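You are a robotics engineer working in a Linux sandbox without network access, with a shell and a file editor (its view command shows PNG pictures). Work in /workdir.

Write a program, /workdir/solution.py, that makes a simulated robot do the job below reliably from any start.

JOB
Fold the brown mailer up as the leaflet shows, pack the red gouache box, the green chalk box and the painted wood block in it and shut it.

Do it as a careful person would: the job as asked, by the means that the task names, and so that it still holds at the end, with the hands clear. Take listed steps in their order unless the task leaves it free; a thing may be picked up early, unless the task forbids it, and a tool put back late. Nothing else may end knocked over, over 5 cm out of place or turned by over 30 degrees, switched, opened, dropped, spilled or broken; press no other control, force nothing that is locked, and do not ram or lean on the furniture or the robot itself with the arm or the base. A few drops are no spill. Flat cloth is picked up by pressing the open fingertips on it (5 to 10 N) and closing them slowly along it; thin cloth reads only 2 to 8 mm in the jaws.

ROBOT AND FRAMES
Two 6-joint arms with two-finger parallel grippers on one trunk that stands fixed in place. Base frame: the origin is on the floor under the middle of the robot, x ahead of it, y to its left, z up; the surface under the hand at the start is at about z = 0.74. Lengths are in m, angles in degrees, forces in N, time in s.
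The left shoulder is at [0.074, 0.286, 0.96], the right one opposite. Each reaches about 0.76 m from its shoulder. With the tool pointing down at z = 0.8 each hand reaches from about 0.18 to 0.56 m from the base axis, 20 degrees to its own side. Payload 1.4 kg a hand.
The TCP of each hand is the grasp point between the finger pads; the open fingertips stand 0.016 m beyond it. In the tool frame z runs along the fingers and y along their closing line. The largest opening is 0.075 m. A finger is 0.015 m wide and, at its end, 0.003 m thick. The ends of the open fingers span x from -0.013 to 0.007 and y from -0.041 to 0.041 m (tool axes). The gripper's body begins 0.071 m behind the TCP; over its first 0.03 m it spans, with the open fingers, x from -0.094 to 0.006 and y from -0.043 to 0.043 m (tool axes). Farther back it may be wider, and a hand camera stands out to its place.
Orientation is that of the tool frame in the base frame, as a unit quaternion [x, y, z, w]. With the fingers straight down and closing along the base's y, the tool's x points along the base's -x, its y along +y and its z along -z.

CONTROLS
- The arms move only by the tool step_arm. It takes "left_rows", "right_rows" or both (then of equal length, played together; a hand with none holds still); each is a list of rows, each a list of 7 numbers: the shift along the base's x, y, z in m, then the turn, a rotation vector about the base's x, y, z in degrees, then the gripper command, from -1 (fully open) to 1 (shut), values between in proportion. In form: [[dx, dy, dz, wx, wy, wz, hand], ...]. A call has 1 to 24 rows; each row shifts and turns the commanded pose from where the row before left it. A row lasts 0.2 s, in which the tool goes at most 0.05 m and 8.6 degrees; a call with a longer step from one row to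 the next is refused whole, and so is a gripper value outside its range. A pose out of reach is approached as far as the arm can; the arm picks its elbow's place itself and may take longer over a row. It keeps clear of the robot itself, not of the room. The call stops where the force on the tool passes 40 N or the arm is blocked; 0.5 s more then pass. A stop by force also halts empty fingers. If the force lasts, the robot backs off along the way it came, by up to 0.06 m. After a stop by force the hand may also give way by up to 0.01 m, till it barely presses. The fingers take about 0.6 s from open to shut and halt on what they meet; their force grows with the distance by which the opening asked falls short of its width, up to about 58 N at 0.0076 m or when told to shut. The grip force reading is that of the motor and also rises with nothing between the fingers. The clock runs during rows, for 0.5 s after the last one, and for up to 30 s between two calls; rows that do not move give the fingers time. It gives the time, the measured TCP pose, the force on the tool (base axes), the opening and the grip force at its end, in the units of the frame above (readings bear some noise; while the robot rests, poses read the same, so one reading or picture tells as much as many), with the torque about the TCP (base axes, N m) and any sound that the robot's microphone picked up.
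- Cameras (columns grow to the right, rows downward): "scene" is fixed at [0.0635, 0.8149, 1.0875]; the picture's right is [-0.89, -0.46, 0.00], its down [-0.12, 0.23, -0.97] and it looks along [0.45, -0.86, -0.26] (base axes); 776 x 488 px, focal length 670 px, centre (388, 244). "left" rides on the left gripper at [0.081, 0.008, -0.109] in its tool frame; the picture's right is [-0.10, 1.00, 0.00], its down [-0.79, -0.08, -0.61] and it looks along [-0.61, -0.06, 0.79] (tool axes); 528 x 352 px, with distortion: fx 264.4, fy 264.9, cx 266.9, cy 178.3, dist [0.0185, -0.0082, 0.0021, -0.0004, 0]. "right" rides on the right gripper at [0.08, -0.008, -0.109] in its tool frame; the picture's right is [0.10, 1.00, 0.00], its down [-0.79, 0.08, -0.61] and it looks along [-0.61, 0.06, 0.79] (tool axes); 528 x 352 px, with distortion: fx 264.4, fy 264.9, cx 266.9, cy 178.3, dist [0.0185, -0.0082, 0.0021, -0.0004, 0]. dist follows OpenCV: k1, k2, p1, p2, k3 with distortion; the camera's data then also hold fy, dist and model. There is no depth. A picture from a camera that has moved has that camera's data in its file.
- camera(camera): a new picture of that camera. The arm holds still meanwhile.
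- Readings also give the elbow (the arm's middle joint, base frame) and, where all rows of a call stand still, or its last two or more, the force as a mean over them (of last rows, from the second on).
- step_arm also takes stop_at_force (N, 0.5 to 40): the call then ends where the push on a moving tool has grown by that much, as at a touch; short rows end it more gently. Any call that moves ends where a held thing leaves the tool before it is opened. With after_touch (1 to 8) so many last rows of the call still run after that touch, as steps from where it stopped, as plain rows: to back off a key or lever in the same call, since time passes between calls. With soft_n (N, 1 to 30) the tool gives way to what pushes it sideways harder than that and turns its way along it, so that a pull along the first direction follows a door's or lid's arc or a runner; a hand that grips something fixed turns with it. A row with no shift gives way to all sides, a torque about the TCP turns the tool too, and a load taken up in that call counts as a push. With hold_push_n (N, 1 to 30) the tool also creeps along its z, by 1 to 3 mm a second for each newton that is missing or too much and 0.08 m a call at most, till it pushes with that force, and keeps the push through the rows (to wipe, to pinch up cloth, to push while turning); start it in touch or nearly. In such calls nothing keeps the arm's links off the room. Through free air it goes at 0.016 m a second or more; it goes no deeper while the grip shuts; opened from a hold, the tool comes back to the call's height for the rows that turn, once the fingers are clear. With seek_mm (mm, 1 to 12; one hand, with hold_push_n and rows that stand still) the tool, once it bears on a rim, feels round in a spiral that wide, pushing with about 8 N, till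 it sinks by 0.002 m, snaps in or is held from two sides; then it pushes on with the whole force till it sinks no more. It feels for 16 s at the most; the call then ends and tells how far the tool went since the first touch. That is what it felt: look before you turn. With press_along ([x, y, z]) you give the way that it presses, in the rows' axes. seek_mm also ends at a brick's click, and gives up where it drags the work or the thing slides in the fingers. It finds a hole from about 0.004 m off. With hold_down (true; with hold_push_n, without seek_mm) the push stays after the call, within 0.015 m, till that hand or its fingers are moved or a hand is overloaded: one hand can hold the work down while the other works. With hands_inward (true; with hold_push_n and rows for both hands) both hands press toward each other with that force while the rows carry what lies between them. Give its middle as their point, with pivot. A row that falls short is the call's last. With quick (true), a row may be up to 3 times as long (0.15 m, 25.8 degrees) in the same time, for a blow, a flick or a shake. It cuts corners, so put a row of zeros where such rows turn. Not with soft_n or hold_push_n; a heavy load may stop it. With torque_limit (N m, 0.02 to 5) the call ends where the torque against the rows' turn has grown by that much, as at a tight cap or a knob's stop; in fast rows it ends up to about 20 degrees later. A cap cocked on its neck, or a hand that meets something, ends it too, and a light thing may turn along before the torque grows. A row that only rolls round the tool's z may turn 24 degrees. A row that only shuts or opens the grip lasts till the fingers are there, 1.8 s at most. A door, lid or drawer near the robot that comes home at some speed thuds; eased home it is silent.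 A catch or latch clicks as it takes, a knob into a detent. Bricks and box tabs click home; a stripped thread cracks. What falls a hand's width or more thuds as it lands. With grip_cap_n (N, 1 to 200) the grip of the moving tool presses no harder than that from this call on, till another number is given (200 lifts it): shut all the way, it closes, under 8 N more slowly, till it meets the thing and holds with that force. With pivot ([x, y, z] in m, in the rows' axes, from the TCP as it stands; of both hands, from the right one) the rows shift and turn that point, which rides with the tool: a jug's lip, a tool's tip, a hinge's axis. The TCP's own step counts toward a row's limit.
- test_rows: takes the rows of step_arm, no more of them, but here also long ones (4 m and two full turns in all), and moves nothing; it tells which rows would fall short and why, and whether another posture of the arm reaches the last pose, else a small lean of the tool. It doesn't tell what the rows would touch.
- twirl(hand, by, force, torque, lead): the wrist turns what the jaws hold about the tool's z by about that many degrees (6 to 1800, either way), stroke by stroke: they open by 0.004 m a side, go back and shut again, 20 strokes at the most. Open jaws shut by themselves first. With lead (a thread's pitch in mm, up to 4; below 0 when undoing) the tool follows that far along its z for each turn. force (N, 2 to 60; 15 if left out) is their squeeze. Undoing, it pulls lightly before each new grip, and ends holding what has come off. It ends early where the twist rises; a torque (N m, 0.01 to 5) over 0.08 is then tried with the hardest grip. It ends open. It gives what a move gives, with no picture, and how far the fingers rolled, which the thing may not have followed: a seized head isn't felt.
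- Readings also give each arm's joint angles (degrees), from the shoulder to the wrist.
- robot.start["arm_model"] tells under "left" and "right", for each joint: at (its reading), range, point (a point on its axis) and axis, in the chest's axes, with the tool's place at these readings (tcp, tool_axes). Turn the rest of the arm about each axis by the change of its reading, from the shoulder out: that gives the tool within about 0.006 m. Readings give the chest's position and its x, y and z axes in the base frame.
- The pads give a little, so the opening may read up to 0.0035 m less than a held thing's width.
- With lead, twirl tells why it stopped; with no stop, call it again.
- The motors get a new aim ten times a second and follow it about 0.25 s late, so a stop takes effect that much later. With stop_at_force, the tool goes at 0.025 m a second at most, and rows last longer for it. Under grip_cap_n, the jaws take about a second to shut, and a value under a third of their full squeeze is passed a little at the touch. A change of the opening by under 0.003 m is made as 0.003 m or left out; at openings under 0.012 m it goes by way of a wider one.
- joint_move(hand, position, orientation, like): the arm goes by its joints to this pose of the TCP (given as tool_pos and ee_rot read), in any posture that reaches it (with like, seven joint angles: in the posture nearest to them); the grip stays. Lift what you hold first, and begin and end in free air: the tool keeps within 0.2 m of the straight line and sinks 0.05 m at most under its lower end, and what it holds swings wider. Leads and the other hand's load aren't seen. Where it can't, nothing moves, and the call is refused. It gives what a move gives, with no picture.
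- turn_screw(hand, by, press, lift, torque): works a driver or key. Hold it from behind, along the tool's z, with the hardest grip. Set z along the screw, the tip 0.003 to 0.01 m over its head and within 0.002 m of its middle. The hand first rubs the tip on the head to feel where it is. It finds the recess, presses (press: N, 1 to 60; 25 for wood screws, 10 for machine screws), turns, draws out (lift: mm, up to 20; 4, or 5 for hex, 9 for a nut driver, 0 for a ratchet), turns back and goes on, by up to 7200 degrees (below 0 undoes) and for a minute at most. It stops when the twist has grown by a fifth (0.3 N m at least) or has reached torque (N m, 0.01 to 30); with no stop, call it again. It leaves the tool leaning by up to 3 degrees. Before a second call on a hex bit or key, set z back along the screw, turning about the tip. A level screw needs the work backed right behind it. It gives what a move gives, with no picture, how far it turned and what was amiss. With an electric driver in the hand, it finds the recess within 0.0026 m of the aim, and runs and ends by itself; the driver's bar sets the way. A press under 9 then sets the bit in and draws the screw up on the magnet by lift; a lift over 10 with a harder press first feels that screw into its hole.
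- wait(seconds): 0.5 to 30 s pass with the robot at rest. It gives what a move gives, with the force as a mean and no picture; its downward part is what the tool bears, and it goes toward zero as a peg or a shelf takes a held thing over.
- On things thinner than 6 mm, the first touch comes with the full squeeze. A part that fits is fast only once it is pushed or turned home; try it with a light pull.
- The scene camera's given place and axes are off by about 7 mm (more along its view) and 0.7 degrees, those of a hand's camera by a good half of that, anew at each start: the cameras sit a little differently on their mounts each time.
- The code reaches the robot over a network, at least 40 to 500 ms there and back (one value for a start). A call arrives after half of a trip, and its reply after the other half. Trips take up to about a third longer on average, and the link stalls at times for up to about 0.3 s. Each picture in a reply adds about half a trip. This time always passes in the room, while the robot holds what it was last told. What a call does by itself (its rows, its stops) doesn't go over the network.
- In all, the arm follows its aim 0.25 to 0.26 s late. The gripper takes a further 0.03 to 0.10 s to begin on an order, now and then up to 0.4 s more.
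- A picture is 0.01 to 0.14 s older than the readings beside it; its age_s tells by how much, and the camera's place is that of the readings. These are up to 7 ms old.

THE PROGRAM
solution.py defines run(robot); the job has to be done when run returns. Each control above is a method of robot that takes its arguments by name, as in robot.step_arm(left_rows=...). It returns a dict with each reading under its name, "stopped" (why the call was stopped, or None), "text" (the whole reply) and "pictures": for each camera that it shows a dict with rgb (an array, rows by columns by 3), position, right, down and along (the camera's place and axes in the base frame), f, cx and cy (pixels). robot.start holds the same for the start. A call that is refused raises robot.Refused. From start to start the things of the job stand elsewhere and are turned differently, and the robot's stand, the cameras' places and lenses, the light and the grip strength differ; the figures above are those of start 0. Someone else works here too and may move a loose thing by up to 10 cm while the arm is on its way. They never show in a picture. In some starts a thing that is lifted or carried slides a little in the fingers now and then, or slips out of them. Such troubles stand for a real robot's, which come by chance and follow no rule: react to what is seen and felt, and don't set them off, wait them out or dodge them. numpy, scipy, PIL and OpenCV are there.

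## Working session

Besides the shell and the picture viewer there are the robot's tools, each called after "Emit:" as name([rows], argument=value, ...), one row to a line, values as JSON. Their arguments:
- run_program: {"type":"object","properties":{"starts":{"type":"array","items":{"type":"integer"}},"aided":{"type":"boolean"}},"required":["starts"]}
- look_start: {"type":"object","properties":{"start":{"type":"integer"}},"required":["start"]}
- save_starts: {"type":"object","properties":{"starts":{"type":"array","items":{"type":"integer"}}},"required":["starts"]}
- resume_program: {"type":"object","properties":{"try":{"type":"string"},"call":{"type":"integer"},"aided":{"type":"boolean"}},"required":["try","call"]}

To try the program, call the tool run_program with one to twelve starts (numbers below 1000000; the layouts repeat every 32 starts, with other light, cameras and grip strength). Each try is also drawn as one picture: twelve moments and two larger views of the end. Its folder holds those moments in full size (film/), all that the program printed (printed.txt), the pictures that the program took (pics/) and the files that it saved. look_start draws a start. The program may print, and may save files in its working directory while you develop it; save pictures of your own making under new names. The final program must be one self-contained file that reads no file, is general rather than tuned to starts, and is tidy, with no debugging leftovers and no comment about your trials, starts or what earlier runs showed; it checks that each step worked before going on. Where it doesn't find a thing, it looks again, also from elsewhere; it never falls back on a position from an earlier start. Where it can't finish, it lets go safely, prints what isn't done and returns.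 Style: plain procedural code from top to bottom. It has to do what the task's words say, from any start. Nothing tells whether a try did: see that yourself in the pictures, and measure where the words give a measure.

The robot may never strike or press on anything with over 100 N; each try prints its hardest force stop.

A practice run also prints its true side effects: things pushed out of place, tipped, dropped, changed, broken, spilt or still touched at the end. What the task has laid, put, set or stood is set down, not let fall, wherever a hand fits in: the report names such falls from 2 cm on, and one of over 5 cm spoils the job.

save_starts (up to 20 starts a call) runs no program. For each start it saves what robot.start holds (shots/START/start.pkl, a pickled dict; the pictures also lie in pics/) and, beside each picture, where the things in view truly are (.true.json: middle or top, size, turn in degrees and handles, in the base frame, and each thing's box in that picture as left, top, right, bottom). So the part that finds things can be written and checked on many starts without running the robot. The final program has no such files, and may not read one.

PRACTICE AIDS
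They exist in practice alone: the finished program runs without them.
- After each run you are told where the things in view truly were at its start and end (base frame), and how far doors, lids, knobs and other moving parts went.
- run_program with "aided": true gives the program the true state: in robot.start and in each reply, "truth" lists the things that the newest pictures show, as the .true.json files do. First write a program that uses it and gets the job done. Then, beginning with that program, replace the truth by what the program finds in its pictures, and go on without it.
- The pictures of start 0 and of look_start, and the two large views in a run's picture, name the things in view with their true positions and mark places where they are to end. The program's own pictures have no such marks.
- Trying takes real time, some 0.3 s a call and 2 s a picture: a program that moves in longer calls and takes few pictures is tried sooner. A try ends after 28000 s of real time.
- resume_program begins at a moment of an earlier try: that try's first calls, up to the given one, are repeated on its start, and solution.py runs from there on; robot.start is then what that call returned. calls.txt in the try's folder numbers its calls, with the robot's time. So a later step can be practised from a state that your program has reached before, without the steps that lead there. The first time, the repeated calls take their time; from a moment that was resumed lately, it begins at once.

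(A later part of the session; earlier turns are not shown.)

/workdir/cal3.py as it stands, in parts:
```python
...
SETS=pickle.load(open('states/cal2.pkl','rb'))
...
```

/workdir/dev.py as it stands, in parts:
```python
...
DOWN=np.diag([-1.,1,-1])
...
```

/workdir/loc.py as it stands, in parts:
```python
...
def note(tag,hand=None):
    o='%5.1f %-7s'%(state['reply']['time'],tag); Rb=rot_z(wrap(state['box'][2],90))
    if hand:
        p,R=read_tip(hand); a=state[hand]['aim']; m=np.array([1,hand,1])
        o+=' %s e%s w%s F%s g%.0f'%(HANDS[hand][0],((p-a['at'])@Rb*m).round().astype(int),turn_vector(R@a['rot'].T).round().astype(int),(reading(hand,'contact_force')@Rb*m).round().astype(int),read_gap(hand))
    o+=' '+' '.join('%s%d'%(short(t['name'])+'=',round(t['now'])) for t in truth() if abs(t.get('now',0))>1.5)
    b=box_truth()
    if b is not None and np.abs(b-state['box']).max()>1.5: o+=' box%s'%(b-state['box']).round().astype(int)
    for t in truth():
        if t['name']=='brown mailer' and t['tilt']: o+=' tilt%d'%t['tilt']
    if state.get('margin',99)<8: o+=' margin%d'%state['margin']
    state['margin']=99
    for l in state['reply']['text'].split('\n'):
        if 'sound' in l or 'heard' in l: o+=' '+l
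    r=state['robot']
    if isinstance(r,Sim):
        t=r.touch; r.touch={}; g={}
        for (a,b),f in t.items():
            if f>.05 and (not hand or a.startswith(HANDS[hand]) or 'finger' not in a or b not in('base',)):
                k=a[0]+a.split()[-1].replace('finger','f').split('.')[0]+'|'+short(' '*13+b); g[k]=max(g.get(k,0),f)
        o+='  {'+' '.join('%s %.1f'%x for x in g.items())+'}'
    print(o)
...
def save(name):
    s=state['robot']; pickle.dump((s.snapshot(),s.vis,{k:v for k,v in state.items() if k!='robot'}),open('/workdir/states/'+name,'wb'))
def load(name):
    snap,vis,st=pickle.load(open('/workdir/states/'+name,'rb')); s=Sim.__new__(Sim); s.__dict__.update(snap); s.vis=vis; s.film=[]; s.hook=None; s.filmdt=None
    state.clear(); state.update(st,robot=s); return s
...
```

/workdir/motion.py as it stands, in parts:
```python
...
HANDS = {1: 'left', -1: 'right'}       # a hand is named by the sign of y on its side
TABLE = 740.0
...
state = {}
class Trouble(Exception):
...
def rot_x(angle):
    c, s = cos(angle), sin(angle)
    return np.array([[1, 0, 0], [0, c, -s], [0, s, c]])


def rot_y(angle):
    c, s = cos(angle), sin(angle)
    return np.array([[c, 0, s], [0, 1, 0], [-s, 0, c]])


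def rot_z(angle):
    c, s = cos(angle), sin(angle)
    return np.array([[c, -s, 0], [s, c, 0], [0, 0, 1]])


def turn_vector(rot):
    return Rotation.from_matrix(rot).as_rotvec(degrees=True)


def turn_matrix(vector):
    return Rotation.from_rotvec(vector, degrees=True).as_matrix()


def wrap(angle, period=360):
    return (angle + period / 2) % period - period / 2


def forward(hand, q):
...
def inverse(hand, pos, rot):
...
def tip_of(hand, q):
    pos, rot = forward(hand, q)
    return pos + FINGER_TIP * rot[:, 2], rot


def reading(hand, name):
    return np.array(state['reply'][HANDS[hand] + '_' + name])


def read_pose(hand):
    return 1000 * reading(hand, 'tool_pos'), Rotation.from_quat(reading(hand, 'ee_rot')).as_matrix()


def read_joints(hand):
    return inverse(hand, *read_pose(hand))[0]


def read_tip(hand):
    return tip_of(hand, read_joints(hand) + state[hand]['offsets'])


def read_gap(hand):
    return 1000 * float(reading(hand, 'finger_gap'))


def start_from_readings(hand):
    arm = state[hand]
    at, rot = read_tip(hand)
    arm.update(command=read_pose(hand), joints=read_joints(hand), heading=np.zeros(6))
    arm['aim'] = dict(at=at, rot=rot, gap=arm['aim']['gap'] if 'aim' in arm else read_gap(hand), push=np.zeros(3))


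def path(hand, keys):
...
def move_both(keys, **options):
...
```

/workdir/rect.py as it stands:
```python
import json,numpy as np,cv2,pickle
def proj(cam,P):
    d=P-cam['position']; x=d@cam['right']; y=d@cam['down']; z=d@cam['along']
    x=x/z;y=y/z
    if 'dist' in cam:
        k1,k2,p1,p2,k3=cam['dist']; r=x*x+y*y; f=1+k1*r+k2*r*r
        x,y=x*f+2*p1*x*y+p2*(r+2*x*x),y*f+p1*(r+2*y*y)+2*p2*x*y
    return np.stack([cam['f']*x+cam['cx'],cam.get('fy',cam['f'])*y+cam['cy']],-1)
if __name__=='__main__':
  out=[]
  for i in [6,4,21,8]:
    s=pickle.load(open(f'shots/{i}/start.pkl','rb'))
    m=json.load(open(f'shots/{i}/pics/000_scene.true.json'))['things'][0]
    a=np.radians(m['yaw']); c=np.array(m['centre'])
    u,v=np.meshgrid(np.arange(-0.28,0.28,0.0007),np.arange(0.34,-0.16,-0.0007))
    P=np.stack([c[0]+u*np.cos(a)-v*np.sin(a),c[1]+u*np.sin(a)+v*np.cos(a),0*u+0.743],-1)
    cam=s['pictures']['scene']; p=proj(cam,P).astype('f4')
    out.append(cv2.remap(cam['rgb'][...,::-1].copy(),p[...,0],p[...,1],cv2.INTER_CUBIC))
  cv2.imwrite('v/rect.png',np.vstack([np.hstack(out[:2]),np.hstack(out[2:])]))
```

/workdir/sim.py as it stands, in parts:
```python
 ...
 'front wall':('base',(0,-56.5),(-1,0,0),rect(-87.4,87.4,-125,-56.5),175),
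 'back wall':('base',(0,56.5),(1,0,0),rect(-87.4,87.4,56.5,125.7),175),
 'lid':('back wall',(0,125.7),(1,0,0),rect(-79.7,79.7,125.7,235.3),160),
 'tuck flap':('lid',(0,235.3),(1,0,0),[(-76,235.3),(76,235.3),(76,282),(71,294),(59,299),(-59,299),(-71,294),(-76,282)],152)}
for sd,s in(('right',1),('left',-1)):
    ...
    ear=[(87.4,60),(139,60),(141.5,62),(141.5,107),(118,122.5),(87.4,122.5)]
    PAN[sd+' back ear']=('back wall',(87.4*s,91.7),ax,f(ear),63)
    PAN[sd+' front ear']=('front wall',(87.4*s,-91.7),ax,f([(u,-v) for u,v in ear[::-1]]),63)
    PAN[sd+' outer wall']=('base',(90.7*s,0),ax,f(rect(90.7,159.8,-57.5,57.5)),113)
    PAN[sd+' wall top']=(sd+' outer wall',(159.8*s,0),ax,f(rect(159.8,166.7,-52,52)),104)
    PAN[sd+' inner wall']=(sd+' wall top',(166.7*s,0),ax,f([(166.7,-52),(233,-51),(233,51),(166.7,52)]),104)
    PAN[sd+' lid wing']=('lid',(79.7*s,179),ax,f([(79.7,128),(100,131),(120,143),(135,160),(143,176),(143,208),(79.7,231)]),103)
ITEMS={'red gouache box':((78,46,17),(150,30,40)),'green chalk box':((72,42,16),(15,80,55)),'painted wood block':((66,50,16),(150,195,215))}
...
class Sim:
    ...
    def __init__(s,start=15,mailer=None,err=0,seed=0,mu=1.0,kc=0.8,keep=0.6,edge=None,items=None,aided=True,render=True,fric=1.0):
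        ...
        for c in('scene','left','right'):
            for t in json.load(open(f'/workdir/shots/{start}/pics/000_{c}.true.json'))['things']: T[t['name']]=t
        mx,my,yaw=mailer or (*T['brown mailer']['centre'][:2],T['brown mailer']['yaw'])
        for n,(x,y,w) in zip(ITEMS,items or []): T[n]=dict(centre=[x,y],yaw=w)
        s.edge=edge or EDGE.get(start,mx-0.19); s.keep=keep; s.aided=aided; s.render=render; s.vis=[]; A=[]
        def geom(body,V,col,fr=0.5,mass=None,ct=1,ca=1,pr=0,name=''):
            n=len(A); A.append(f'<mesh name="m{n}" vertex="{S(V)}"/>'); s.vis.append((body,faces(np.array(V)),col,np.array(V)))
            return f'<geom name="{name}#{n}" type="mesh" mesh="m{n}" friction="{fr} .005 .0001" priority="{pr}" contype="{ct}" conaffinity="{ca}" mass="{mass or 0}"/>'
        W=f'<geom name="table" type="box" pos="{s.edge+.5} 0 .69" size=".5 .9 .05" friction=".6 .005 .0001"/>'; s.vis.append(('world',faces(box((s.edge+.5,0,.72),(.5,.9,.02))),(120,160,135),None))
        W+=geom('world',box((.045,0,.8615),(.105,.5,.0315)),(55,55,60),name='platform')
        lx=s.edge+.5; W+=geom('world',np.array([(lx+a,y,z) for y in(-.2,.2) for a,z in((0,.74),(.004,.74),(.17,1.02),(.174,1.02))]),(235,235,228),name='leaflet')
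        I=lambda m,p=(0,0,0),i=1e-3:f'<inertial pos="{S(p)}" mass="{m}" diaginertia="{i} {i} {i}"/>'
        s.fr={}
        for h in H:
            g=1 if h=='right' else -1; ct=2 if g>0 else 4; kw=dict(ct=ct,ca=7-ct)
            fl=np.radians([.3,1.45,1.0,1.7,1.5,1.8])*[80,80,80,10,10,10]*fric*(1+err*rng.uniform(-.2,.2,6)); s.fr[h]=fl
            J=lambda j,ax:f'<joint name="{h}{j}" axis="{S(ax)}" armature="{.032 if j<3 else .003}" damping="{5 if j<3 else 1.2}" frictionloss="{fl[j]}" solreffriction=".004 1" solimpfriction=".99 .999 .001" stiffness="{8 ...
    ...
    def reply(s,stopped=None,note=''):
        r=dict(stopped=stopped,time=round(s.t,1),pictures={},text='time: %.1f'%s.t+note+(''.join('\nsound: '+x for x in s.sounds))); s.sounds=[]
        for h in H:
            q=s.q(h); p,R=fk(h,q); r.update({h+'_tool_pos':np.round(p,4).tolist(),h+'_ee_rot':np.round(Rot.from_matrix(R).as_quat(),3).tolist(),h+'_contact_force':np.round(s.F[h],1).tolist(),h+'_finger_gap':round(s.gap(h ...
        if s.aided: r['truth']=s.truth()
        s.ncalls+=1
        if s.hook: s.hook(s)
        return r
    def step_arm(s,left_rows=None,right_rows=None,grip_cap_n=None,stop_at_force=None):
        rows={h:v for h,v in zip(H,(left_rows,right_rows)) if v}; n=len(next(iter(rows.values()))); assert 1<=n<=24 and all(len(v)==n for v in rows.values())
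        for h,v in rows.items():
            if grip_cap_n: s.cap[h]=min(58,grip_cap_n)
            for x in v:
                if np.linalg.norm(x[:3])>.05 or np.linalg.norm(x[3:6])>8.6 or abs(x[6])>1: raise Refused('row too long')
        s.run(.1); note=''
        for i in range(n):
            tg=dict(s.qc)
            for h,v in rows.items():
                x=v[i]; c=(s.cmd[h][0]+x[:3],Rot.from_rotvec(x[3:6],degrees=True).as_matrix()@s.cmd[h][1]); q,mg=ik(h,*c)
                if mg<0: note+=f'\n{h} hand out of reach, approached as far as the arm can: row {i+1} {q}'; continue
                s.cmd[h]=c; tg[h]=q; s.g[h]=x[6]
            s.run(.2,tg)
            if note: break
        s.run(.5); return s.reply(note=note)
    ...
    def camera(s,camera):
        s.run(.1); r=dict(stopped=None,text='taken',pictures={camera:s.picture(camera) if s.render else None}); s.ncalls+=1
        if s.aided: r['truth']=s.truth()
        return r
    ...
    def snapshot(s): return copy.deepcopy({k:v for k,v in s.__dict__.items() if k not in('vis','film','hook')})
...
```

View /workdir/start0/pics/000_scene.png

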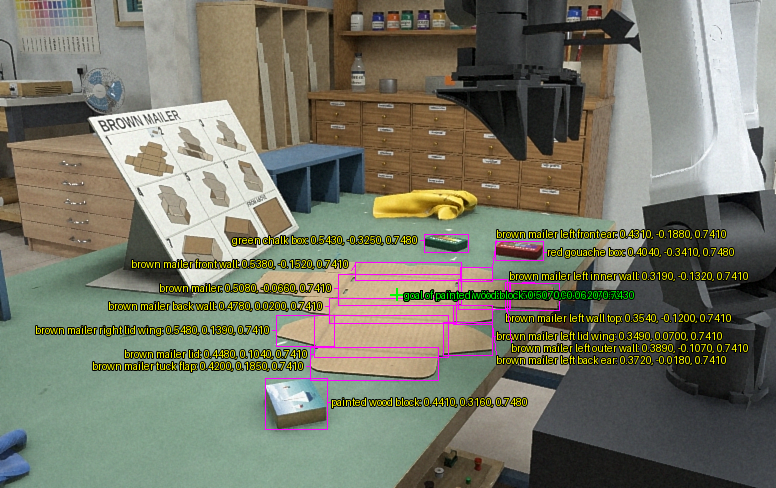

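```bash
cd /workdir && cat > lag.py <<'E'
from cal3 import *
for st,(pose,P) in SETS.items():
    for h in HANDS:
        Q=[p for p in P if p['hand']==h][1:]
        L=np.array([p['lag'] for p in Q]); q=np.array([p['joints'] for p in Q]); G=np.array([p['g'] for p in Q])
        d=np.diff(np.array([p['joints'] for p in P if p['hand']==h]),axis=0)
        o=[]
        for j in range(6):
            ok=np.abs(d[:,j])>2; A=np.c_[np.sign(d[ok,j]),np.ones(ok.sum())]
            c=np.linalg.lstsq(A,L[ok,j],rcond=None)[0]; o.append('%.2f%+.2f(%.2f)'%(c[0],c[1],np.std(L[ok,j]-A@c)))
        print(st,h,' '.join(o))
print(np.c_[d,L,G[:,1:5]].round(1))
E
python3 lag.py; sed -n 1,40p runs/006_start15/solution.py; cat fit0.py | head -50
```

```text
g [ 0.    8.    4.77 -0.    0.06 -0.  ] sd [0.   1.37 0.25 0.25 0.09 0.01] q sd [16.96 10.22 16.55 14.36  8.64 27.16]
2 1 0.24-0.07(0.13) 1.21-0.37(0.77) 0.60-0.04(0.60) 1.49-0.67(1.00) 1.63+0.20(0.37) 1.85-0.25(0.59)
2 -1 0.29-0.13(0.33) 1.41-0.26(0.20) 0.98-0.14(0.17) 1.80-0.15(0.52) 1.54+0.19(0.46) 1.71-0.05(0.57)
21 1 0.41+0.25(0.10) 1.16-0.14(0.58) 0.96-0.26(0.30) 2.03-0.39(1.07) 1.55+0.09(0.41) 1.78+0.12(0.78)
21 -1 0.34+0.07(0.11) 1.58-0.12(0.29) 1.08-0.32(0.34) 1.90+0.20(0.47) 1.58-0.26(0.49) 1.90+0.12(0.43)
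15 1 0.34-0.13(0.07) 1.34-0.46(0.93) 0.67+0.51(1.13) 1.54-0.76(1.37) 1.62+0.19(0.24) 1.68+0.06(0.44)
15 -1 0.23-0.11(0.32) 1.50-0.04(0.21) 1.12-0.53(0.47) 1.94+0.06(0.51) 1.45+0.02(0.36) 1.99+0.01(0.51)
[[ 49.2   5.6  14.2  -3.9 -17.1  73.9   0.2   1.6  -0.5  -1.7  -1.4   1.8   8.3   4.3  -0.4   0.2]
 [ 13.7  -2.5   2.1  -6.2   9.1 -71.3   0.4  -1.7   0.8  -1.6   0.9  -2.2   8.1   4.5  -0.3   0. ]
 [ -2.   18.4 -31.9   4.8  -0.6  35.6  -0.1   1.6  -2.    1.9  -0.8   2.5  10.9   5.   -0.    0.1]
 [ -4.7 -19.5  34.2 -19.1  -4.6 -47.6  -0.4  -1.3   0.2  -1.7  -1.4  -2.4   8.3   4.8   0.1   0.1]
 [ -4.6  -5.2  -2.1  10.4   3.5  47.3  -0.3  -1.8  -1.    1.4   1.3   2.4   7.7   4.9  -0.    0.1]
 [  7.6  10.7 -10.4   9.2  -5.8   2.6   0.4   1.2  -1.3   1.5  -1.2   1.    8.9   4.6  -0.3   0.2]
 [  3.4 -25.2  34.  -32.9  -0.7 -60.5  -0.7  -1.3   1.1  -2.4  -1.5  -2.4   5.8   5.    0.4   0.1]
 [  3.4  25.  -35.6  30.8  21.2  53.4  -0.2   1.5  -1.9   2.5   1.1   1.8   9.    4.8  -0.2  -0.1]
 [ -3.6 -11.   22.5 -14.7 -11.4 -58.3  -0.6  -1.6   0.8  -1.2  -1.3  -2.1   7.3   4.6  -0.    0. ]
 [  6.7 -13.3  15.7 -24.3  10.6  41.    0.5  -1.2   0.7  -1.8   1.8   2.6   5.8   5.    0.5  -0.1]
 [-19.9  23.3 -38.6  35.9 -28.   -3.6  -0.4   1.4  -2.1   2.7  -1.8  -1.2   9.1   4.9  -0.    0.2]
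 [ 15.4 -15.4  34.9 -26.8  25.8 -14.3   0.2  -1.8   1.   -2.9   2.2  -1.6   6.5   4.5   0.2  -0.1]]
import sys; sys.path.insert(0,'/workdir')
from dev import *
def run(robot):
    b=Bot(robot); t0=time.time(); print('wall',t0)
    m=b.thing('brown mailer'); c=np.array(m['centre']); rng=np.random.default_rng(1); D=[]
    for h in ('left','right'): D.append(dict(h=h,cam=robot.start['pictures'][h],q=np.delete(b.last[h+'_joint angles'],2),pose=b.pose(h),cmd=b.cmd[h]))
    for k in range(12):
        T={}
        for h,s in (('left',1),('right',-1)):
            while 1:
                p=c+[rng.uniform(-0.06,0.1),s*rng.uniform(0.11,0.2),rng.uniform(0.09,0.2)]
                R=Rz(rng.uniform(-70,70)-s*30)@Rx(rng.uniform(-30,30))@Ry(rng.uniform(-25,30))@DOWN
                q,mg=ik(h,p,R); cp=p+R@[0.081,0,-0.109]; d=R.T@(c+[0.03,0,0]-cp); d/=np.linalg.norm(d)
                if mg>8 and d@[-0.35,0,0.94]>0.85 and min(s*(x[1]-c[1]) for x in fk(h,q,1)[2]+[cp,p+R@[-0.094,0,-0.06]])>0.08: break
            T[h]=(p,R,1)
        t=time.time(); ts=b.last['time']; b.go(**T); t1=time.time()
        for h in T:
            D.append(dict(h=h,cam=b.pic(h),q=np.delete(b.last[h+'_joint angles'],2),pose=b.pose(h),cmd=b.cmd[h]))
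            print(h[0],np.round(ik(h,*b.pose(h))[0]-ik(h,*b.cmd[h])[0],2),np.round(D[-1]['q']-D[-3]['q']),b.force(h))
        print('real %.1f sim %.1f pics %.1f'%(t1-t,b.last['time']-ts,time.time()-t1))
    pickle.dump((m,robot.start['pictures']['scene'],D),open('cal.pkl','wb'))
    print(time.time()-t0, b.last['time']); print('\n'*3000)
import json,numpy as np,cv2,pickle
from scipy.optimize import least_squares
from scipy.ndimage import map_coordinates as mc
from dev import *
from rect import proj
half=[(0,-125),(118,-125),(141,-108),(141,-61),(139,-58),(163,-57),(163,-52),(234,-51),(234,51),(163,52),(163,57),(139,58),(141,61),(141,108),(118,123.5),(84,125.7),(100,130),(120,143),(135,160),(143,176),(143,208),(80,231),(76,236),(76,282),(71,294),(59,299),(0,299)]
poly=np.array(half+[(-u,v) for u,v in half[::-1][1:-1]])/1000
def samples(poly,step=0.004):
    P=[];N=[]
    for a,b in zip(poly,np.roll(poly,-1,0)):
        L=np.linalg.norm(b-a); n=int(L/step)
        if L<0.008: continue
        for t in (np.arange(n)+.5)/n: P.append(a+(b-a)*t); N.append([(b-a)[1]/L,-(b-a)[0]/L])
    return np.array(P),np.array(N)
PS,NS=samples(poly)
def moved(cam,x):
    R=Rot.from_rotvec(x[:3]).as_matrix(); c=dict(cam)
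    for k in('right','down','along'): c[k]=R@cam[k]
    c['position']=cam['position']+x[3:]; return c
def fit(cam,c,yaw,ret=False):
    im=cv2.GaussianBlur(cam['rgb'].astype('f4'),(0,0),0.7); f=(im[...,0]-im[...,1])/(im.sum(2)+20); lum=im.sum(2)/3
    R=Rz(yaw); P=np.c_[PS,0*PS[:,0]+0.0015]@R.T+[c[0],c[1],0.7415]; N=np.c_[NS,0*NS[:,0]]@R.T
    x=np.zeros(6)
    for rad in [30,25,15,8,5,3,3]:
        cm=moved(cam,x); Q=P.copy(); Q[((cm['position']-P)*N).sum(1)>0,2]=0.74
        p=proj(cm,Q); t=proj(cm,Q+1e-3*np.cross(N,[0,0,1]))-p; n=np.c_[t[:,1],-t[:,0]]; n/=np.linalg.norm(n,axis=1)[:,None]; n*=np.sign(((proj(cm,Q+1e-3*N)-p)*n).sum(1))[:,None]
        s=np.arange(-rad-3,rad+3.1,0.5); G=p[:,None]+s[None,:,None]*n[:,None]
        F=mc(f,[G[...,1],G[...,0]],order=1,cval=np.nan); 
        d=F[:,4:-8]-F[:,8:-4]; d[~((F[:,:-12]>0.03)&(F[:,12:]<-0.03))]=0; d=np.nan_to_num(d)
        k=d.argmax(1); ok=d.max(1)>0.04; tg=p+s[6:-6][k][:,None]*n
        def res(x): return np.r_[((proj(moved(cam,x),Q[ok])-tg[ok])*n[ok]).sum(1),x[3:]/0.01]
        r=least_squares(res,x,loss='cauchy',f_scale=max(rad/4,.5),x_scale=[.01]*3+[.003]*3); x=r.x
    if ret: return moved(cam,x),ok,tg,Q
    return x,ok.sum(),np.median(abs(r.fun))
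def loadcam(p):
    c={k:(np.array(v) if isinstance(v,list) else v) for k,v in json.load(open(p+'.json')).items()}; c['rgb']=cv2.imread(p+'.png')[...,::-1].copy(); return c
if __name__=='__main__':
    np.set_printoptions(precision=1)
    for i in [2,4,6,8,11,15,16,18,21,23]:
        s=pickle.load(open(f'shots/{i}/start.pkl','rb')); m=json.load(open(f'shots/{i}/pics/000_scene.true.json'))['things'][0]
        o=''
        for h in ['scene','left','right']:
            x,n,e=fit(s['pictures'][h],m['centre'],m['yaw']); o+=f' {h[0]} {np.degrees(x[:3])} {x[3:]*1000} {n} {e:.2f}'
        print(i,o)
    for p in ['000_right','005_right','007_right','019_right']:
        x,n,e=fit(loadcam('runs/005_start2/pics/'+p),[0.364,-0.041],-94); print(p,np.degrees(x[:3]),x[3:]*1000,n,e)
```

```bash
cd /workdir && cat > vision.py <<'E'
import cv2
from scipy.ndimage import map_coordinates
from scipy.optimize import least_squares
from motion import *

CARD = 3.0
FINGER = np.array([(6.5, 6.5, -9), (6.5, 3.0, 16), (6.5, 0.5, 16), (-5, 0.5, 16), (-19, 1.1, 4)])
MAP_CORNER, MAP_CELL, MAP_SIZE = np.array([0.0, -700]), 3.0, (300, 500)


def mirrored(half):
    return half + [(-u, v) for u, v in half[::-1]]


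def mailer_panels():
    """name: parent, a point of the crease, its axis, outline. In the flat blank u runs along the front wall and v towards the lid."""
    panels = {'base': (None, (0, 0), (1, 0), mirrored([(90.7, -56.5), (90.7, 56.5)])),
              'front': ('base', (0, -56.5), (-1, 0), mirrored([(88.5, -125.2), (88.5, -56.5)])),
              'back': ('base', (0, 56.5), (1, 0), mirrored([(88.5, 56.5), (88.5, 125.7)])),
              'lid': ('back', (0, 125.7), (1, 0), mirrored([(81, 125.7), (81, 235.3)])),
              'tuck': ('lid', (0, 235.3), (1, 0), mirrored([(77, 235.3), (77, 277), (74.5, 288), (66, 296), (55, 299)]))}
    ear = [(87.4, 60), (141, 61), (141, 107), (118, 121), (87.4, 123)]
    for side in (1, -1):
        for name, parent, crease, outline in [
                ('front ear', 'front', 87.4, [(u, -v) for u, v in ear]), ('back ear', 'back', 87.4, ear),
                ('outer', 'base', 90.7, [(90.7, -57.7), (159.8, -57.7), (159.8, 57.7), (90.7, 57.7)]),
                ('top', ('outer', side), 159.8, [(159.8, -57.7), (166.7, -53.5), (166.7, 53.5), (159.8, 57.7)]),
                ('inner', ('top', side), 166.7, [(166.7, -53.5), (235, -50.6), (235, -40), (237.5, -38), (237.5, -20), (235, -18),
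                                                 (235, 18), (237.5, 20), (237.5, 38), (235, 40), (235, 50.6), (166.7, 53.5)]),
                ('wing', 'lid', 79.7, [(79.7, 128), (99.5, 132.7), (109, 138.3), (118.3, 146.2), (130.4, 159.3), (142, 175.5), (142, 208), (79.7, 230)])]:
            panels[name, side] = (parent, (side * crease, 0), (0, -side), [(side * u, v) for u, v in outline])
    return panels


def along_edges(corners, spacing, shortest=0):
    points, directions = [], []
    for a, b in zip(corners, corners[1:]):
        length = np.linalg.norm(b - a)
        if length > shortest:
            count = max(1, int(length / spacing))
            points += [a + (b - a) * (i + 0.5) / count for i in range(count)]
            directions += [(b - a) / length] * count
    return np.array(points), np.array(directions)


def panel_edges():
    """For points along all panel edges: the panel's number, the point, the edge's direction and the way out of the panel."""
    parts = []
    for i, corners in enumerate(CORNERS):
        points, directions = along_edges(np.vstack([corners, corners[:1]]), 5, shortest=10)
        outward = np.cross(directions, [0, 0, 1])
        outward *= np.sign(((points - corners.mean(0)) * outward).sum())
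        parts.append((np.full(len(points), i), points, directions, outward))
    return [np.concatenate(part) for part in zip(*parts)]


PANELS = mailer_panels()
CORNERS = [np.c_[outline, np.zeros(len(outline))] for *_, outline in PANELS.values()]
EDGES = panel_edges()


def panel_frames(pose, folds):
    """Rotations and shifts that take each panel from the flat blank to its place in the room."""
    frames = {None: (rot_z(pose[2]), np.array([pose[0], pose[1], TABLE + CARD / 2]))}
    for name, (parent, point, axis, _) in PANELS.items():
        rot, shift = frames[parent]
        folded = rot @ turn_matrix(np.multiply([*axis, 0], folds[name])) if folds.get(name) else rot
        frames[name] = folded, shift + (rot - folded) @ [*point, 0]
    return [np.array(part[1:]) for part in zip(*frames.values())]


def placed(frames, panel, points):
    return np.einsum('nij,nj->ni', frames[0][panel], points) + frames[1][panel]


def picture_from(hand, shot):
    pos, rot = read_pose(hand)
    axes = np.array([shot['right'], shot['down'], shot['along']]).T
    arm = state[hand]
    arm.setdefault('mount', (rot.T @ (1000 * np.array(shot['position']) - pos), turn_matrix(turn_vector(rot.T @ axes))))
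    rgb = cv2.GaussianBlur(shot['rgb'].astype(np.float32), (0, 0), 0.7)
    warmth = (rgb[..., 0] - rgb[..., 1]) / (rgb.sum(2) + 20)
    if 'table_warmth' not in arm:
        lit = warmth[rgb.mean(2) > 70]
        arm['table_warmth'] = np.median(lit[lit < np.percentile(lit, 8) + 0.04])
    return dict(hand=hand, joints=read_joints(hand), gap=read_gap(hand), rgb=rgb, warmth=(warmth - arm['table_warmth']) / 0.105,
                lens=(shot['f'], shot.get('fy', shot['f']), shot['cx'], shot['cy'], *shot.get('dist', [0] * 5)))


def take_picture(hand):
    return picture_from(hand, state['robot'].camera(camera=HANDS[hand])['pictures'][HANDS[hand]])


def mounted(mount, change):
    return mount[0] + change[3:6], turn_matrix(change[:3]) @ mount[1]


def camera_of(picture, offsets=None, mount=None):
    arm = state[picture['hand']]
    pos, rot = forward(picture['hand'], picture['joints'] + (arm['offsets'] if offsets is None else offsets))
    mount = mount or arm['mount']
    return pos + rot @ mount[0], rot @ mount[1], picture['lens']


def project(camera, points):
    pos, axes, (fx, fy, cx, cy, k1, k2, p1, p2, _) = camera
    local = (points - pos) @ axes
    depth = np.maximum(local[..., 2], 1)
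    x, y = local[..., 0] / depth, local[..., 1] / depth
    r = np.minimum(x * x + y * y, 2.5)
    bend = 1 + k1 * r + k2 * r * r
    x, y = x * bend + 2 * p1 * x * y + p2 * (r + 2 * x * x), y * bend + p1 * (r + 2 * y * y) + 2 * p2 * x * y
    return np.stack([fx * x + cx, fy * y + cy], -1)


def sample(image, pixels):
    return map_coordinates(image, [pixels[..., 1], pixels[..., 0]], order=1, cval=np.nan)


def across(camera, points, directions, outward):
    """Pixels of points on edges, and there the picture's unit normals to the edges."""
    pixels = project(camera, points)
    normals = (project(camera, points + directions) - pixels)[:, ::-1] * [1, -1]
    normals /= np.linalg.norm(normals, axis=1, keepdims=True) + 1e-9
    return pixels, normals * np.sign(((project(camera, points + outward) - pixels) * normals).sum(1, keepdims=True))


def profiles(image, pixels, normals, reach):
    return sample(image, pixels[:, None] + np.arange(-reach - 3, reach + 3.1, 0.5)[:, None] * normals[:, None])


def steepest(values, allowed, reach):
    """Place and height of the steepest allowed rise in each profile."""
    rise = np.nan_to_num(values[:, 8:-4] - values[:, 4:-8])
    best = (rise * allowed).argmax(1).clip(1, rise.shape[1] - 2)
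    rows = np.arange(len(best))
    a, b, c = rise[rows, best - 1], rise[rows, best], rise[rows, best + 1]
    return (best + np.clip((c - a) / (2 * (2 * b - a - c) + 1e-9), -1, 1)) / 2 - reach, b * allowed[rows, best]


def misses(camera, points, pixels, normals):
    return ((project(camera, points) - pixels) * normals).sum(1)


def find_finger_edges(picture, mount, reach):
    parts = []
    for side in (1, -1):
        points, directions = along_edges((FINGER + [0, picture['gap'] / 2, 0]) * [1, side, 1], 2.5)
        parts.append((points, directions, (points - [0, side * (picture['gap'] / 2 + 3), -15]) / 20))
    points, directions, outward = [np.vstack(part) for part in zip(*parts)]
    pixels, normals = across((*mount, picture['lens']), points, directions, outward)
    values = profiles(picture['rgb'].mean(2), pixels, normals, reach)
    shift, height = steepest(values, (values[:, :-12] < 85) & (values[:, 12:] > 1.6 * values[:, :-12]), reach)
    return points[height > 15], (pixels + shift[:, None] * normals)[height > 15], normals[height > 15]


def silhouette(camera, frames, shape):
    mask = np.zeros(shape, np.uint8)
    for corners, rot, shift in zip(CORNERS, *frames):
        slab = np.vstack([corners + [0, 0, CARD / 2], corners - [0, 0, CARD / 2]]) @ rot.T + shift
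        cv2.fillConvexPoly(mask, cv2.convexHull(np.int32(8 * project(camera, slab).clip(-3000, 3000))), 1, shift=3)
    return mask


def find_outline(picture, camera, frames, reach):
    """Where the mailer's outline really stands out against the table: panel, point on it, pixel, normal."""
    panel, points, directions, outward = EDGES
    turned = (frames[0], 0 * frames[1])
    directions, outward = placed(turned, panel, directions), placed(turned, panel, outward)
    middle = placed(frames, panel, points)
    pixels, normals = across(camera, middle, directions, outward)
    face = np.sign(((project(camera, middle + frames[0][panel, :, 2]) - pixels) * normals).sum(1))
    points = points + np.outer(face, [0, 0, CARD / 2])
    pixels = project(camera, placed(frames, panel, points))
    covered = silhouette(camera, frames, picture['warmth'].shape).astype(np.float32)
    clear = sample(covered, pixels + 2.5 * normals) + sample(covered, pixels + 5 * normals) < 0.1
    values = -profiles(picture['warmth'], pixels[clear], normals[clear], reach)
    shift, height = steepest(values, (values[:, :-12] < -0.65) & (values[:, 12:] > -0.35), reach)
    found = np.flatnonzero(clear)[height > 0.3]
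    return panel[found], points[found], pixels[found] + shift[height > 0.3, None] * normals[found], normals[found]


def map_points(up=0):
    cells = np.moveaxis(np.indices(MAP_SIZE), 0, -1) * MAP_CELL + MAP_CORNER
    return np.dstack([cells, np.full(MAP_SIZE, TABLE + up)])


def map_mask(polygons):
    mask = np.zeros(MAP_SIZE, np.uint8)
    for corners in polygons:
        cv2.fillPoly(mask, [np.int32(8 * (corners[:, :2] - MAP_CORNER)[:, ::-1] / MAP_CELL)], 1, shift=3)
    return mask


def footprint(pose, folds={}):
    return map_mask([corners @ rot.T + shift for corners, rot, shift in zip(CORNERS, *panel_frames(pose, folds))])


def search_blank(picture):
    """Best match of the flat blank in one picture: score (1 is perfect) and pose."""
    pixels = project(camera_of(picture), map_points())
    warmth, light = sample(picture['warmth'], pixels), sample(picture['rgb'].mean(2), pixels)
    seen = np.float32(1.0 * ((abs(warmth - 1) < 0.45) & (light > 55)) - ((warmth < 0.3) & (light > 55)))
    half, middle, best = 110, np.array(MAP_SIZE) // 2, (-1, None)
    seen = np.pad(seen, half)
    for yaw in range(-180, 180, 4):
        inside = footprint([*(MAP_CORNER + middle * MAP_CELL), yaw])[middle[0] - half:middle[0] + half + 1, middle[1] - half:middle[1] + half + 1]
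        inner, rim = inside - cv2.erode(inside, np.ones((17, 17))), cv2.dilate(inside, np.ones((17, 17))) - inside
        template = np.float32(inner / inner.sum() + inside / inside.sum() - 2.0 * rim / rim.sum()) / 4
        _, score, _, (j, i) = cv2.minMaxLoc(cv2.matchTemplate(seen, template, cv2.TM_CCORR))
        if score > best[0]:
            best = score, np.array([*(MAP_CORNER + MAP_CELL * np.array([i, j])), yaw])
    return best


def calibrate(views, pose):
    """Fits both arms' joint offsets, their cameras' mounts and the blank's pose. views: a picture and a first guess of the pose in it."""
    def model(x, hand):
        own = x[3:15] if hand > 0 else x[15:]
        return own[:6], mounted(state[hand]['mount'], own[6:])

    def residuals(x):
        frames, parts = panel_frames(x[:3], {}), [x[3:] / np.tile(np.repeat([2.5, 3, 0.3, 3.5], 3), 2)]
        for picture, (panel, points, *found), fingers in zip(pictures, outlines, finger_edges):
            offsets, mount = model(x, picture['hand'])
            parts.append(0.25 * misses(camera_of(picture, offsets, mount), placed(frames, panel, points), *found))
            parts.append(0.5 * misses((*mount, picture['lens']), *fingers))
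            parts.append((forward(picture['hand'], picture['joints'] + offsets)[0] - forward(picture['hand'], picture['joints'])[0]) / 12)
        return np.concatenate(parts)

    x = np.r_[pose, np.zeros(24)]
    for reach, count in [(14, 2), (9, 2), (16, None), (9, None), (5, None), (3, None)]:
        pictures = [picture for picture, _ in views[:count]]
        outlines = [find_outline(picture, camera_of(picture, *model(x, picture['hand'])), panel_frames(guess if reach == 14 else x[:3], {}), reach)
                    for picture, guess in views[:count]]
        finger_edges = [find_finger_edges(picture, model(x, picture['hand'])[1], reach) for picture in pictures]
        x = least_squares(residuals, x, loss='soft_l1', f_scale=max(reach / 8, 0.6), ftol=1e-4).x
    frames = panel_frames(x[:3], {})
    errors = [misses(camera_of(picture, *model(x, picture['hand'])), placed(frames, panel, points), *found) for picture, (panel, points, *found) in zip(pictures, outlines)]
    for hand in HANDS:
        state[hand]['offsets'], state[hand]['mount'] = model(x, hand)
    return x, errors
E
cat > t3.py <<'E'
from vision import *
import pickle,json,time
np.set_printoptions(precision=1,suppress=True,linewidth=220)
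for i in range(32):
    s=pickle.load(open(f'shots/{i}/start.pkl','rb')); m=json.load(open(f'shots/{i}/pics/000_scene.true.json'))['things'][0]; tr=np.array([m['centre'][0]*1000,m['centre'][1]*1000,m['yaw']])
    state.clear(); state['reply']=s; o='%d'%i; t=time.time()
    for h in HANDS:
        state[h]=dict(offsets=np.zeros(6)); p=picture_from(h,s['pictures'][HANDS[h]]); sc,pose=search_blank(p); d=pose-tr; d[2]=wrap(d[2]); o+=' %.2f%s'%(sc,d.round().astype(int))
    print(o,end=' | ' if i%3<2 else '\n')
print(time.time()-t)
E
python3 t3.py
```

```text
0 0.45[26 -7  5] 0.65[  8 -10   1] | 1 0.55[-21  12   2] 0.61[ 3 24  2] | 2 0.59[-4 -8  2] 0.51[23  7  2]
3 0.69[10 -4  2] 0.61[-11  -4   2] | 4 0.55[-12  -8   4] 0.58[-12  10   0] | 5 0.40[ -8 -19  -1] 0.71[13  2 -1]
6 0.72[17 21  3] 0.48[-4  9 -1] | 7 0.65[-11  33  -2] 0.71[ 1  9 -2] | 8 0.62[23  2  2] 0.52[17  5 -2]
9 0.72[ 0 -9 -2] 0.29[-3  3  2] | 10 0.71[ 1  3 -8] 0.29[ 4  9 -4] | 11 0.53[ 6 -7 -3] 0.47[0 2 1]
12 0.71[  1 -13   0] 0.38[ 16 -19  -4] | 13 0.68[ 8 -6 -2] 0.76[-4  6  2] | 14 0.48[ 33 -12   1] 0.59[-15   0   5]
15 0.73[-10  -9   6] 0.20[-64  24   2] | 16 0.64[ 22 -12   3] 0.61[1 0 3] | 17 0.64[-1  0 -5] 0.48[  2 -21   3]
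18 0.53[-5 -4  0] 0.54[13 20  0] | 19 0.51[  9 -12  -4] 0.53[42  0 -8] | 20 0.68[  7 -30   2] 0.63[-8 -3  2]
21 0.66[-14   3   3] 0.57[-2  9  7] | 22 0.61[  7 -20   4] 0.48[ 4 40  4] | 23 0.53[-14 -13  -1] 0.52[22 29 -5]
24 0.72[-6 -7 -2] 0.75[ -3 -16  -2] | 25 0.65[  3 -20   3] 0.74[ 6 16  3] | 26 0.79[-8  4 -1] 0.54[-14  -5   3]
27 0.21[ 190  142 -162] 0.31[ 31 -44  -2] | 28 0.74[12 -1  4] 0.52[-27 -25   4] | 29 0.54[  0 -31   0] 0.45[-12 -16   0]
30 0.65[-16  -1   0] 0.58[-13 -34  -4] | 31 0.58[-5 22 -1] 0.71[13 -2 -1] | 3.347125291824341
```

```bash
cd /workdir && cat > steps.py <<'E'
from vision import *
def note(tag, hand=None): pass


def place(hand, ahead, out, up):
    """Point given from the middle of the base panel: away from the robot, towards the hand's side, above the table."""
    x, y, yaw = state[hand].get('box', state['box'])
    return np.array([x, y, TABLE]) + rot_z(wrap(yaw, 90)) @ [ahead, hand * out, up]


def tool_axes(hand, lean, pitch=0, spin=0):
    """The body leans out to the hand's side by lean and back to the robot by pitch; spin turns the camera inwards."""
    return rot_x(-hand * lean) @ rot_y(-pitch) @ rot_z(hand * spin) @ DOWN


def key(hand, ahead, out, up, lean, pitch=0, spin=0, gap=0, finger=0, push=(0, 0, 0), **pace):
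    """finger 1: the point is the tip of the outer finger, -1: of the inner one. push: ahead, out, up."""
    rot = rot_z(wrap(state[hand].get('box', state['box'])[2], 90)) @ tool_axes(hand, lean, pitch, spin)
    at = place(hand, ahead, out, up) - finger * hand * max(gap, 0) / 2 * rot[:, 1]
    return dict(at=at, rot=rot, gap=gap, push=place(hand, *push) - place(hand, 0, 0, 0), **pace)


def rise(hand, up=150):
    at = state[hand]['aim']['at']
    return [dict(push=np.zeros(3), at=at + [0, 0, 6]), dict(at=[at[0], at[1], max(TABLE + up, at[2] + 6)])]


def look_with_both(x, y, out, up, lean, pitch, spin, gap=OPEN):
    move_both({hand: [dict(at=[x, y + hand * out, TABLE + up], rot=tool_axes(hand, lean, pitch, spin), gap=gap)] for hand in HANDS})
    return [take_picture(hand) for hand in HANDS]


def survey():
    """Finds the blank and calibrates both arms on its outline."""
    best = {hand: (0, None, None) for hand in HANDS}
    for view in [(340, 40, 150, 230, 0, -12, 0), (300, 40, 170, 230, -10, -25, -20), (360, 40, 230, 230, 0, -10, -50)]:
        for picture in look_with_both(*view):
            score, pose = search_blank(picture)
            if score > best[picture['hand']][0]:
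                best[picture['hand']] = score, picture, pose
        if min(score for score, *_ in best.values()) > 0.5:
            break
    if min(score for score, *_ in best.values()) < 0.35:
        raise Trouble('the flat mailer was not found')
    views = [best[hand][1:] for hand in HANDS]
    pose = views[0][1]
    middle = pose[:2] + rot_z(pose[2])[:2, 1] * 60
    x, y = np.clip(middle[0], 370, 420), np.clip(middle[1], -30, 90)
    for ahead, *view in [(-30, 120, 130, 35, 0, 0, 40), (20, 150, 150, 10, -15, -70, 0), (-40, 110, 110, 15, 15, -25, 20),
                         (20, 110, 130, 45, -15, 25, 60), (-10, 150, 100, 15, -10, -45, 0)]:
        views += [(picture, None) for picture in look_with_both(x + ahead, y, *view)]
    wide = look_with_both(330, 40, 320, 220, 0, -20, -15)
    x, errors = calibrate(views, pose)
    state['box'] = x[:3]
    for hand in HANDS:
        arm = state[hand]
        arm['aim']['at'], arm['aim']['rot'] = tip_of(hand, arm['joints'] + arm['offsets'])
    state['dev'] = views, wide, x, errors
E
cat > devrun.py <<'E'
"""dev wrapper for the real simulator (and the stand-in)"""
import os,time,pickle,traceback,numpy as np
np.set_printoptions(precision=1,suppress=True,linewidth=200)
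import steps
from steps import *
SH={'front wall':'F','back wall':'B','lid':'Lid','tuck flap':'T','left ':'l','right ':'r','front ear':'fe','back ear':'be','outer wall':'O','wall top':'t','inner wall':'I','lid wing':'W'}
def short(n):
    n=n[13:]
    for a,b in SH.items():
        if n==a or (a not in('lid',) and a in n): n=n.replace(a,b)
    return n
def truth(): return state['reply'].get('truth') or []
def true_of(name):
    for t in truth():
        if t['name']==name: return np.array([t['centre'][0]*1000,t['centre'][1]*1000,t['yaw']])
def box_truth(): return true_of('brown mailer')
def true_folds():
    o={}
    for t in truth():
        n=t['name'][13:]
        if 'now' in t and t['name'].startswith('brown mailer '):
            s=1 if n.startswith('right') else -1 if n.startswith('left') else 0; n=n.split(' ',1)[1] if s else n
            n={'front wall':'front','back wall':'back','tuck flap':'tuck','outer wall':'outer','wall top':'top','inner wall':'inner','lid wing':'wing'}.get(n,n); o[(n,s) if s else n]=t['now']
    return o
LAST={}
def note(tag,hand=None):
    o='%3d %3.0f %-6s'%(state['robot'].ncalls,state['reply']['time'],tag); Rb=rot_z(wrap(state['box'][2],90)) if 'box' in state else np.eye(3); I=lambda v:'('+','.join('%d'%round(x) for x in v)+')'
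    for h in ([hand] if hand in(1,-1) else list(HANDS) if hand==2 else []):
        p,R=read_tip(h); a=state[h]['aim']; m=np.array([1,h,1])
        o+=' %s e%s w%.0f F%s g%.0f'%(HANDS[h][0],I((p-a['at'])@Rb*m),np.linalg.norm(turn_vector(R@a['rot'].T)),I(reading(h,'contact_force')@Rb*m),read_gap(h))
    for t in truth():
        if 'now' in t and abs(t['now']-LAST.get(t['name'],0))>1.5: o+=' %s=%d'%(short(t['name']),round(t['now'])); LAST[t['name']]=t['now']
    b=box_truth()
    if b is not None and 'box' in state:
        d=b-state['box']; d[2]=wrap(d[2])
        if np.abs(d-LAST.get('box',0)).max()>1: o+=' box'+I(d); LAST['box']=d
    for t in truth():
        if t['name']=='brown mailer' and t.get('tilt'): o+=' tilt%d'%t['tilt']
    if state.get('margin',99)<6: o+=' margin%d'%state['margin']
    state['margin']=99; r=state['robot']
    o+=' '.join(getattr(r,'heard',[])); r.heard=[]
    if hasattr(r,'touch'):
        t=r.touch; r.touch={}; g={}
        for (a,b),f in t.items():
            if f>.3 and (hand not in(1,-1) or a.startswith(HANDS[hand]) or 'finger' not in a or b not in('base',)):
                k=a[0]+a.split()[-1].replace('finger','f').split('.')[0]+'|'+(short(' '*13+b) if 'finger' not in b else b); g[k]=max(g.get(k,0),f)
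        o+='  {'+' '.join('%s %.0f'%x for x in g.items())+'}'
    print(o,flush=True)
steps.note=note
class Proxy:
    def __init__(s,r,n): s.r=r; s.ncalls=n; s.heard=[]; s.Refused=r.Refused; s.start=r.start
    def call(s,name,**kw):
        o=getattr(s.r,name)(**kw); s.ncalls+=1
        s.heard+=[' ['+l[:70]+']' for l in o['text'].split('\n') if 'sound' in l.lower() or 'heard' in l or 'microphone' in l]; return o
    def step_arm(s,**k): return s.call('step_arm',**k)
    def camera(s,**k): return s.call('camera',**k)
    def wait(s,**k): return s.call('wait',**k)
    def joint_move(s,**k): return s.call('joint_move',**k)
def begin(robot,resume=None):
    state.clear(); LAST.clear()
    if resume:
        n,st=pickle.load(open('/workdir/runs/%s/%s.pkl'%resume,'rb')); state.update(st,robot=Proxy(robot,n))
        if 'truth' in robot.start: state['reply']['truth']=robot.start['truth']
    else:
        state.update(robot=robot if hasattr(robot,'touch') else Proxy(robot,0),reply=robot.start)
        for h in HANDS: state[h]=dict(offsets=np.zeros(6)); start_from_readings(h)
def mark(name):
    pickle.dump((state['robot'].ncalls,{k:v for k,v in state.items() if k!='robot'}),open(name+'.pkl','wb')); print('MARK',name,'call',state['robot'].ncalls,'real %.0f'%(time.time()-T0[0]))
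T0=[0]
def guarded(robot,f,resume=None):
    T0[0]=time.time(); begin(robot,resume)
    try: f()
    except Exception: print(traceback.format_exc()[-1500:]); mark('failed')
    print('\n'*3000)
def snap(hand=None):
    return state['robot'].camera(camera=HANDS.get(hand,'scene'))
# stand-in
def local(s,exact=True):
    begin(s)
    if exact:
        for h in HANDS: state[h]['offsets']=s.off[HANDS[h]].copy(); start_from_readings(h)
        state['box']=box_truth()
def save(name):
    s=state['robot']; pickle.dump((s.snapshot(),s.vis,{k:v for k,v in state.items() if k!='robot'}),open('/workdir/states/'+name,'wb'))
def load(name):
    from sim import Sim
    snap,vis,st=pickle.load(open('/workdir/states/'+name,'rb')); s=Sim.__new__(Sim); s.__dict__.update(snap); s.vis=vis; s.film=[]; s.hook=None; s.filmdt=None
    state.clear(); state.update(st,robot=s); return s
FAR=[(.33,-.45,0),(.5,-.45,0),(.45,.52,0)]
E
cat > t4.py <<'E'
from devrun import *
from sim import Sim
for i in(0,23):
    s=Sim(i,err=1,seed=i); local(s,False); t=time.time(); survey(); note('s',2); v,w,x,e=state['dev']
    print(time.time()-t,[len(k) for k in e],np.array([abs(k).mean() for k in e]))
    for h in HANDS: print(state[h]['offsets']-s.off[HANDS[h]],(x[3:15] if h>0 else x[15:])[9:]-1000*s.mount[HANDS[h]][0])
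E
python3 t4.py
```

```text
Traceback (most recent call last):
  File "/workdir/t4.py", line 4, in <module>
    s=Sim(i,err=1,seed=i); local(s,False); t=time.time(); survey(); note('s',2); v,w,x,e=state['dev']
                                                          ~~~~~~^^
  File "/workdir/steps.py", line 37, in survey
    for picture in look_with_both(*view):
                   ~~~~~~~~~~~~~~^^^^^^^
  File "/workdir/steps.py", line 29, in look_with_both
    move_both({hand: [dict(at=[x, y + hand * out, TABLE + up], rot=tool_axes(hand, lean, pitch, spin), gap=gap)] for hand in HANDS})
    ~~~~~~~~~^^^^^^^^^^^^^^^^^^^^^^^^^^^^^^^^^^^^^^^^^^^^^^^^^^^^^^^^^^^^^^^^^^^^^^^^^^^^^^^^^^^^^^^^^^^^^^^^^^^^^^^^^^^^^^^^^^^^^^^
  File "/workdir/motion.py", line 146, in move_both
    poses[hand] += [(*command_for(hand, point), point['gap']) for point in path(hand, keys[hand])]
                      ~~~~~~~~~~~^^^^^^^^^^^^^
  File "/workdir/motion.py", line 132, in command_for
    raise Trouble('a place is out of reach of the %s arm %s %s %s' % (HANDS[hand], point['at'].round(), q.round(), margin))
motion.Trouble: a place is out of reach of the left arm [325. 165. 973.] [22. 23. 77. 89. 86. 21.] -0.6735756836807383
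```

```bash
cd /workdir && cat > t5.py <<'E'
from devrun import *
def mg(x,y,out,up,lean,pitch,spin,gap=0):
    o=[]
    for h in HANDS:
        R=tool_axes(h,lean,pitch,spin); q,m=inverse(h,np.array([x,y+h*out,TABLE+up])-16*R[:,2],R); o.append(m)
        if h==-1 or y<0: qq=q
    return int(min(o))
for v in [(350,30,190,190,0,0,-55),(320,30,150,200,0,0,0),(380,30,260,180,0,0,-85),(340,30,200,190,0,0,70),(330,30,180,200,5,0,60)]: print(v,mg(*v))
for ahead,*v in [(-30, 120, 130, 35, 0, 0, 40), (20, 150, 130, 10, -5, -70, 0), (-40, 110, 110, 15, 15, -25, 20),(20, 110, 110, 45, -10, 20, 60), (-10, 150, 90, 15, -5, -40, 0)]:
    print(v,[mg(x+ahead,y,*v) for x in(370,420) for y in(-30,90)])
E
python3 t5.py
```

```text
(350, 30, 190, 190, 0, 0, -55) 16
(320, 30, 150, 200, 0, 0, 0) 15
(380, 30, 260, 180, 0, 0, -85) 20
(340, 30, 200, 190, 0, 0, 70) 19
(330, 30, 180, 200, 5, 0, 60) 19
[120, 130, 35, 0, 0, 40] [45, 37, 40, 33]
[150, 130, 10, -5, -70, 0] [24, 21, 16, 11]
[110, 110, 15, 15, -25, 20] [48, 44, 56, 54]
[110, 110, 45, -10, 20, 60] [30, 21, 21, 12]
[150, 90, 15, -5, -40, 0] [37, 35, 30, 28]
```

```bash
cd /workdir && python3 - <<'E'
s=open('steps.py').read()
s=s.replace("[(340, 40, 150, 230, 0, -12, 0), (300, 40, 170, 230, -10, -25, -20), (360, 40, 230, 230, 0, -10, -50)]","[(340, 40, 190, 200, 0, 0, -50), (380, 40, 260, 190, 0, 0, -85), (310, 40, 150, 200, 0, 0, 0)]")
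s=s.replace("(20, 150, 150, 10, -15, -70, 0)","(20, 150, 130, 10, -5, -70, 0)").replace("(20, 110, 130, 45, -15, 25, 60), (-10, 150, 100, 15, -10, -45, 0)","(10, 110, 110, 45, -10, 20, 60), (-10, 150, 90, 15, -5, -40, 0)")
s=s.replace("look_with_both(330, 40, 320, 220, 0, -20, -15)","look_with_both(330, 40, 190, 200, 0, 0, 60)")
open('steps.py','w').write(s)
E
python3 t4.py
cat > solution.py <<'E'
import sys; sys.path.insert(0,'/workdir')
from devrun import *
def go():
    survey(); note('survey',2); v,w,x,e=state['dev']
    print([len(k) for k in e],np.array([abs(k).mean() for k in e])); print(x[3:15],x[15:]); mark('survey')
def run(robot): guarded(robot,go)
E
```

```text
Traceback (most recent call last):
  File "/workdir/t4.py", line 4, in <module>
    s=Sim(i,err=1,seed=i); local(s,False); t=time.time(); survey(); note('s',2); v,w,x,e=state['dev']
                                                          ~~~~~~^^
  File "/workdir/steps.py", line 44, in survey
    raise Trouble('the flat mailer was not found')
motion.Trouble: the flat mailer was not found
```

```bash
cd /workdir && sed -i 's/(120,160,135),None/(133,149,138),None/' sim.py && python3 t4.py
```

```text
 22  21 s      l e(-2,1,1) w0 F(0,0,0) g75 r e(1,-1,0) w0 F(0,0,0) g75 box(1,0,0)  {}
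13.20077109336853 [180, 202, 223, 217, 222, 200, 207, 236, 175, 138, 226, 215] [0.6428 0.5172 0.6224 0.5348 0.8126 0.5931 0.5826 0.7078 0.7289 0.731  0.7426 0.5074]
[ 0.193   0.3277 -0.2788  0.0283  0.2383  0.378 ] [ 1.9091  0.6643 -0.658 ]
[ 0.1426  0.4561 -0.4385  0.0378  0.043   0.4248] [ 1.3685 -0.613  -1.296 ]
 22  21 s      l e(0,0,1) w0 F(0,0,0) g75 r e(0,1,0) w0 F(0,0,0) g75 box(2,1,0)  {}
12.356324195861816 [184, 248, 147, 192, 196, 233, 166, 212, 120, 178, 163, 225] [0.7661 0.571  0.6805 0.6661 0.7207 0.6801 0.807  0.7263 0.7809 0.7737 0.8501 0.6131]
[ 0.3981  0.2144 -0.0763 -0.0789  0.0972  0.043 ] [ 1.7923  0.0778 -1.1163]
[ 0.1686  0.1625 -0.0603  0.0174  0.3497  0.2124] [ 1.7967 -0.6015 -0.4378]
```

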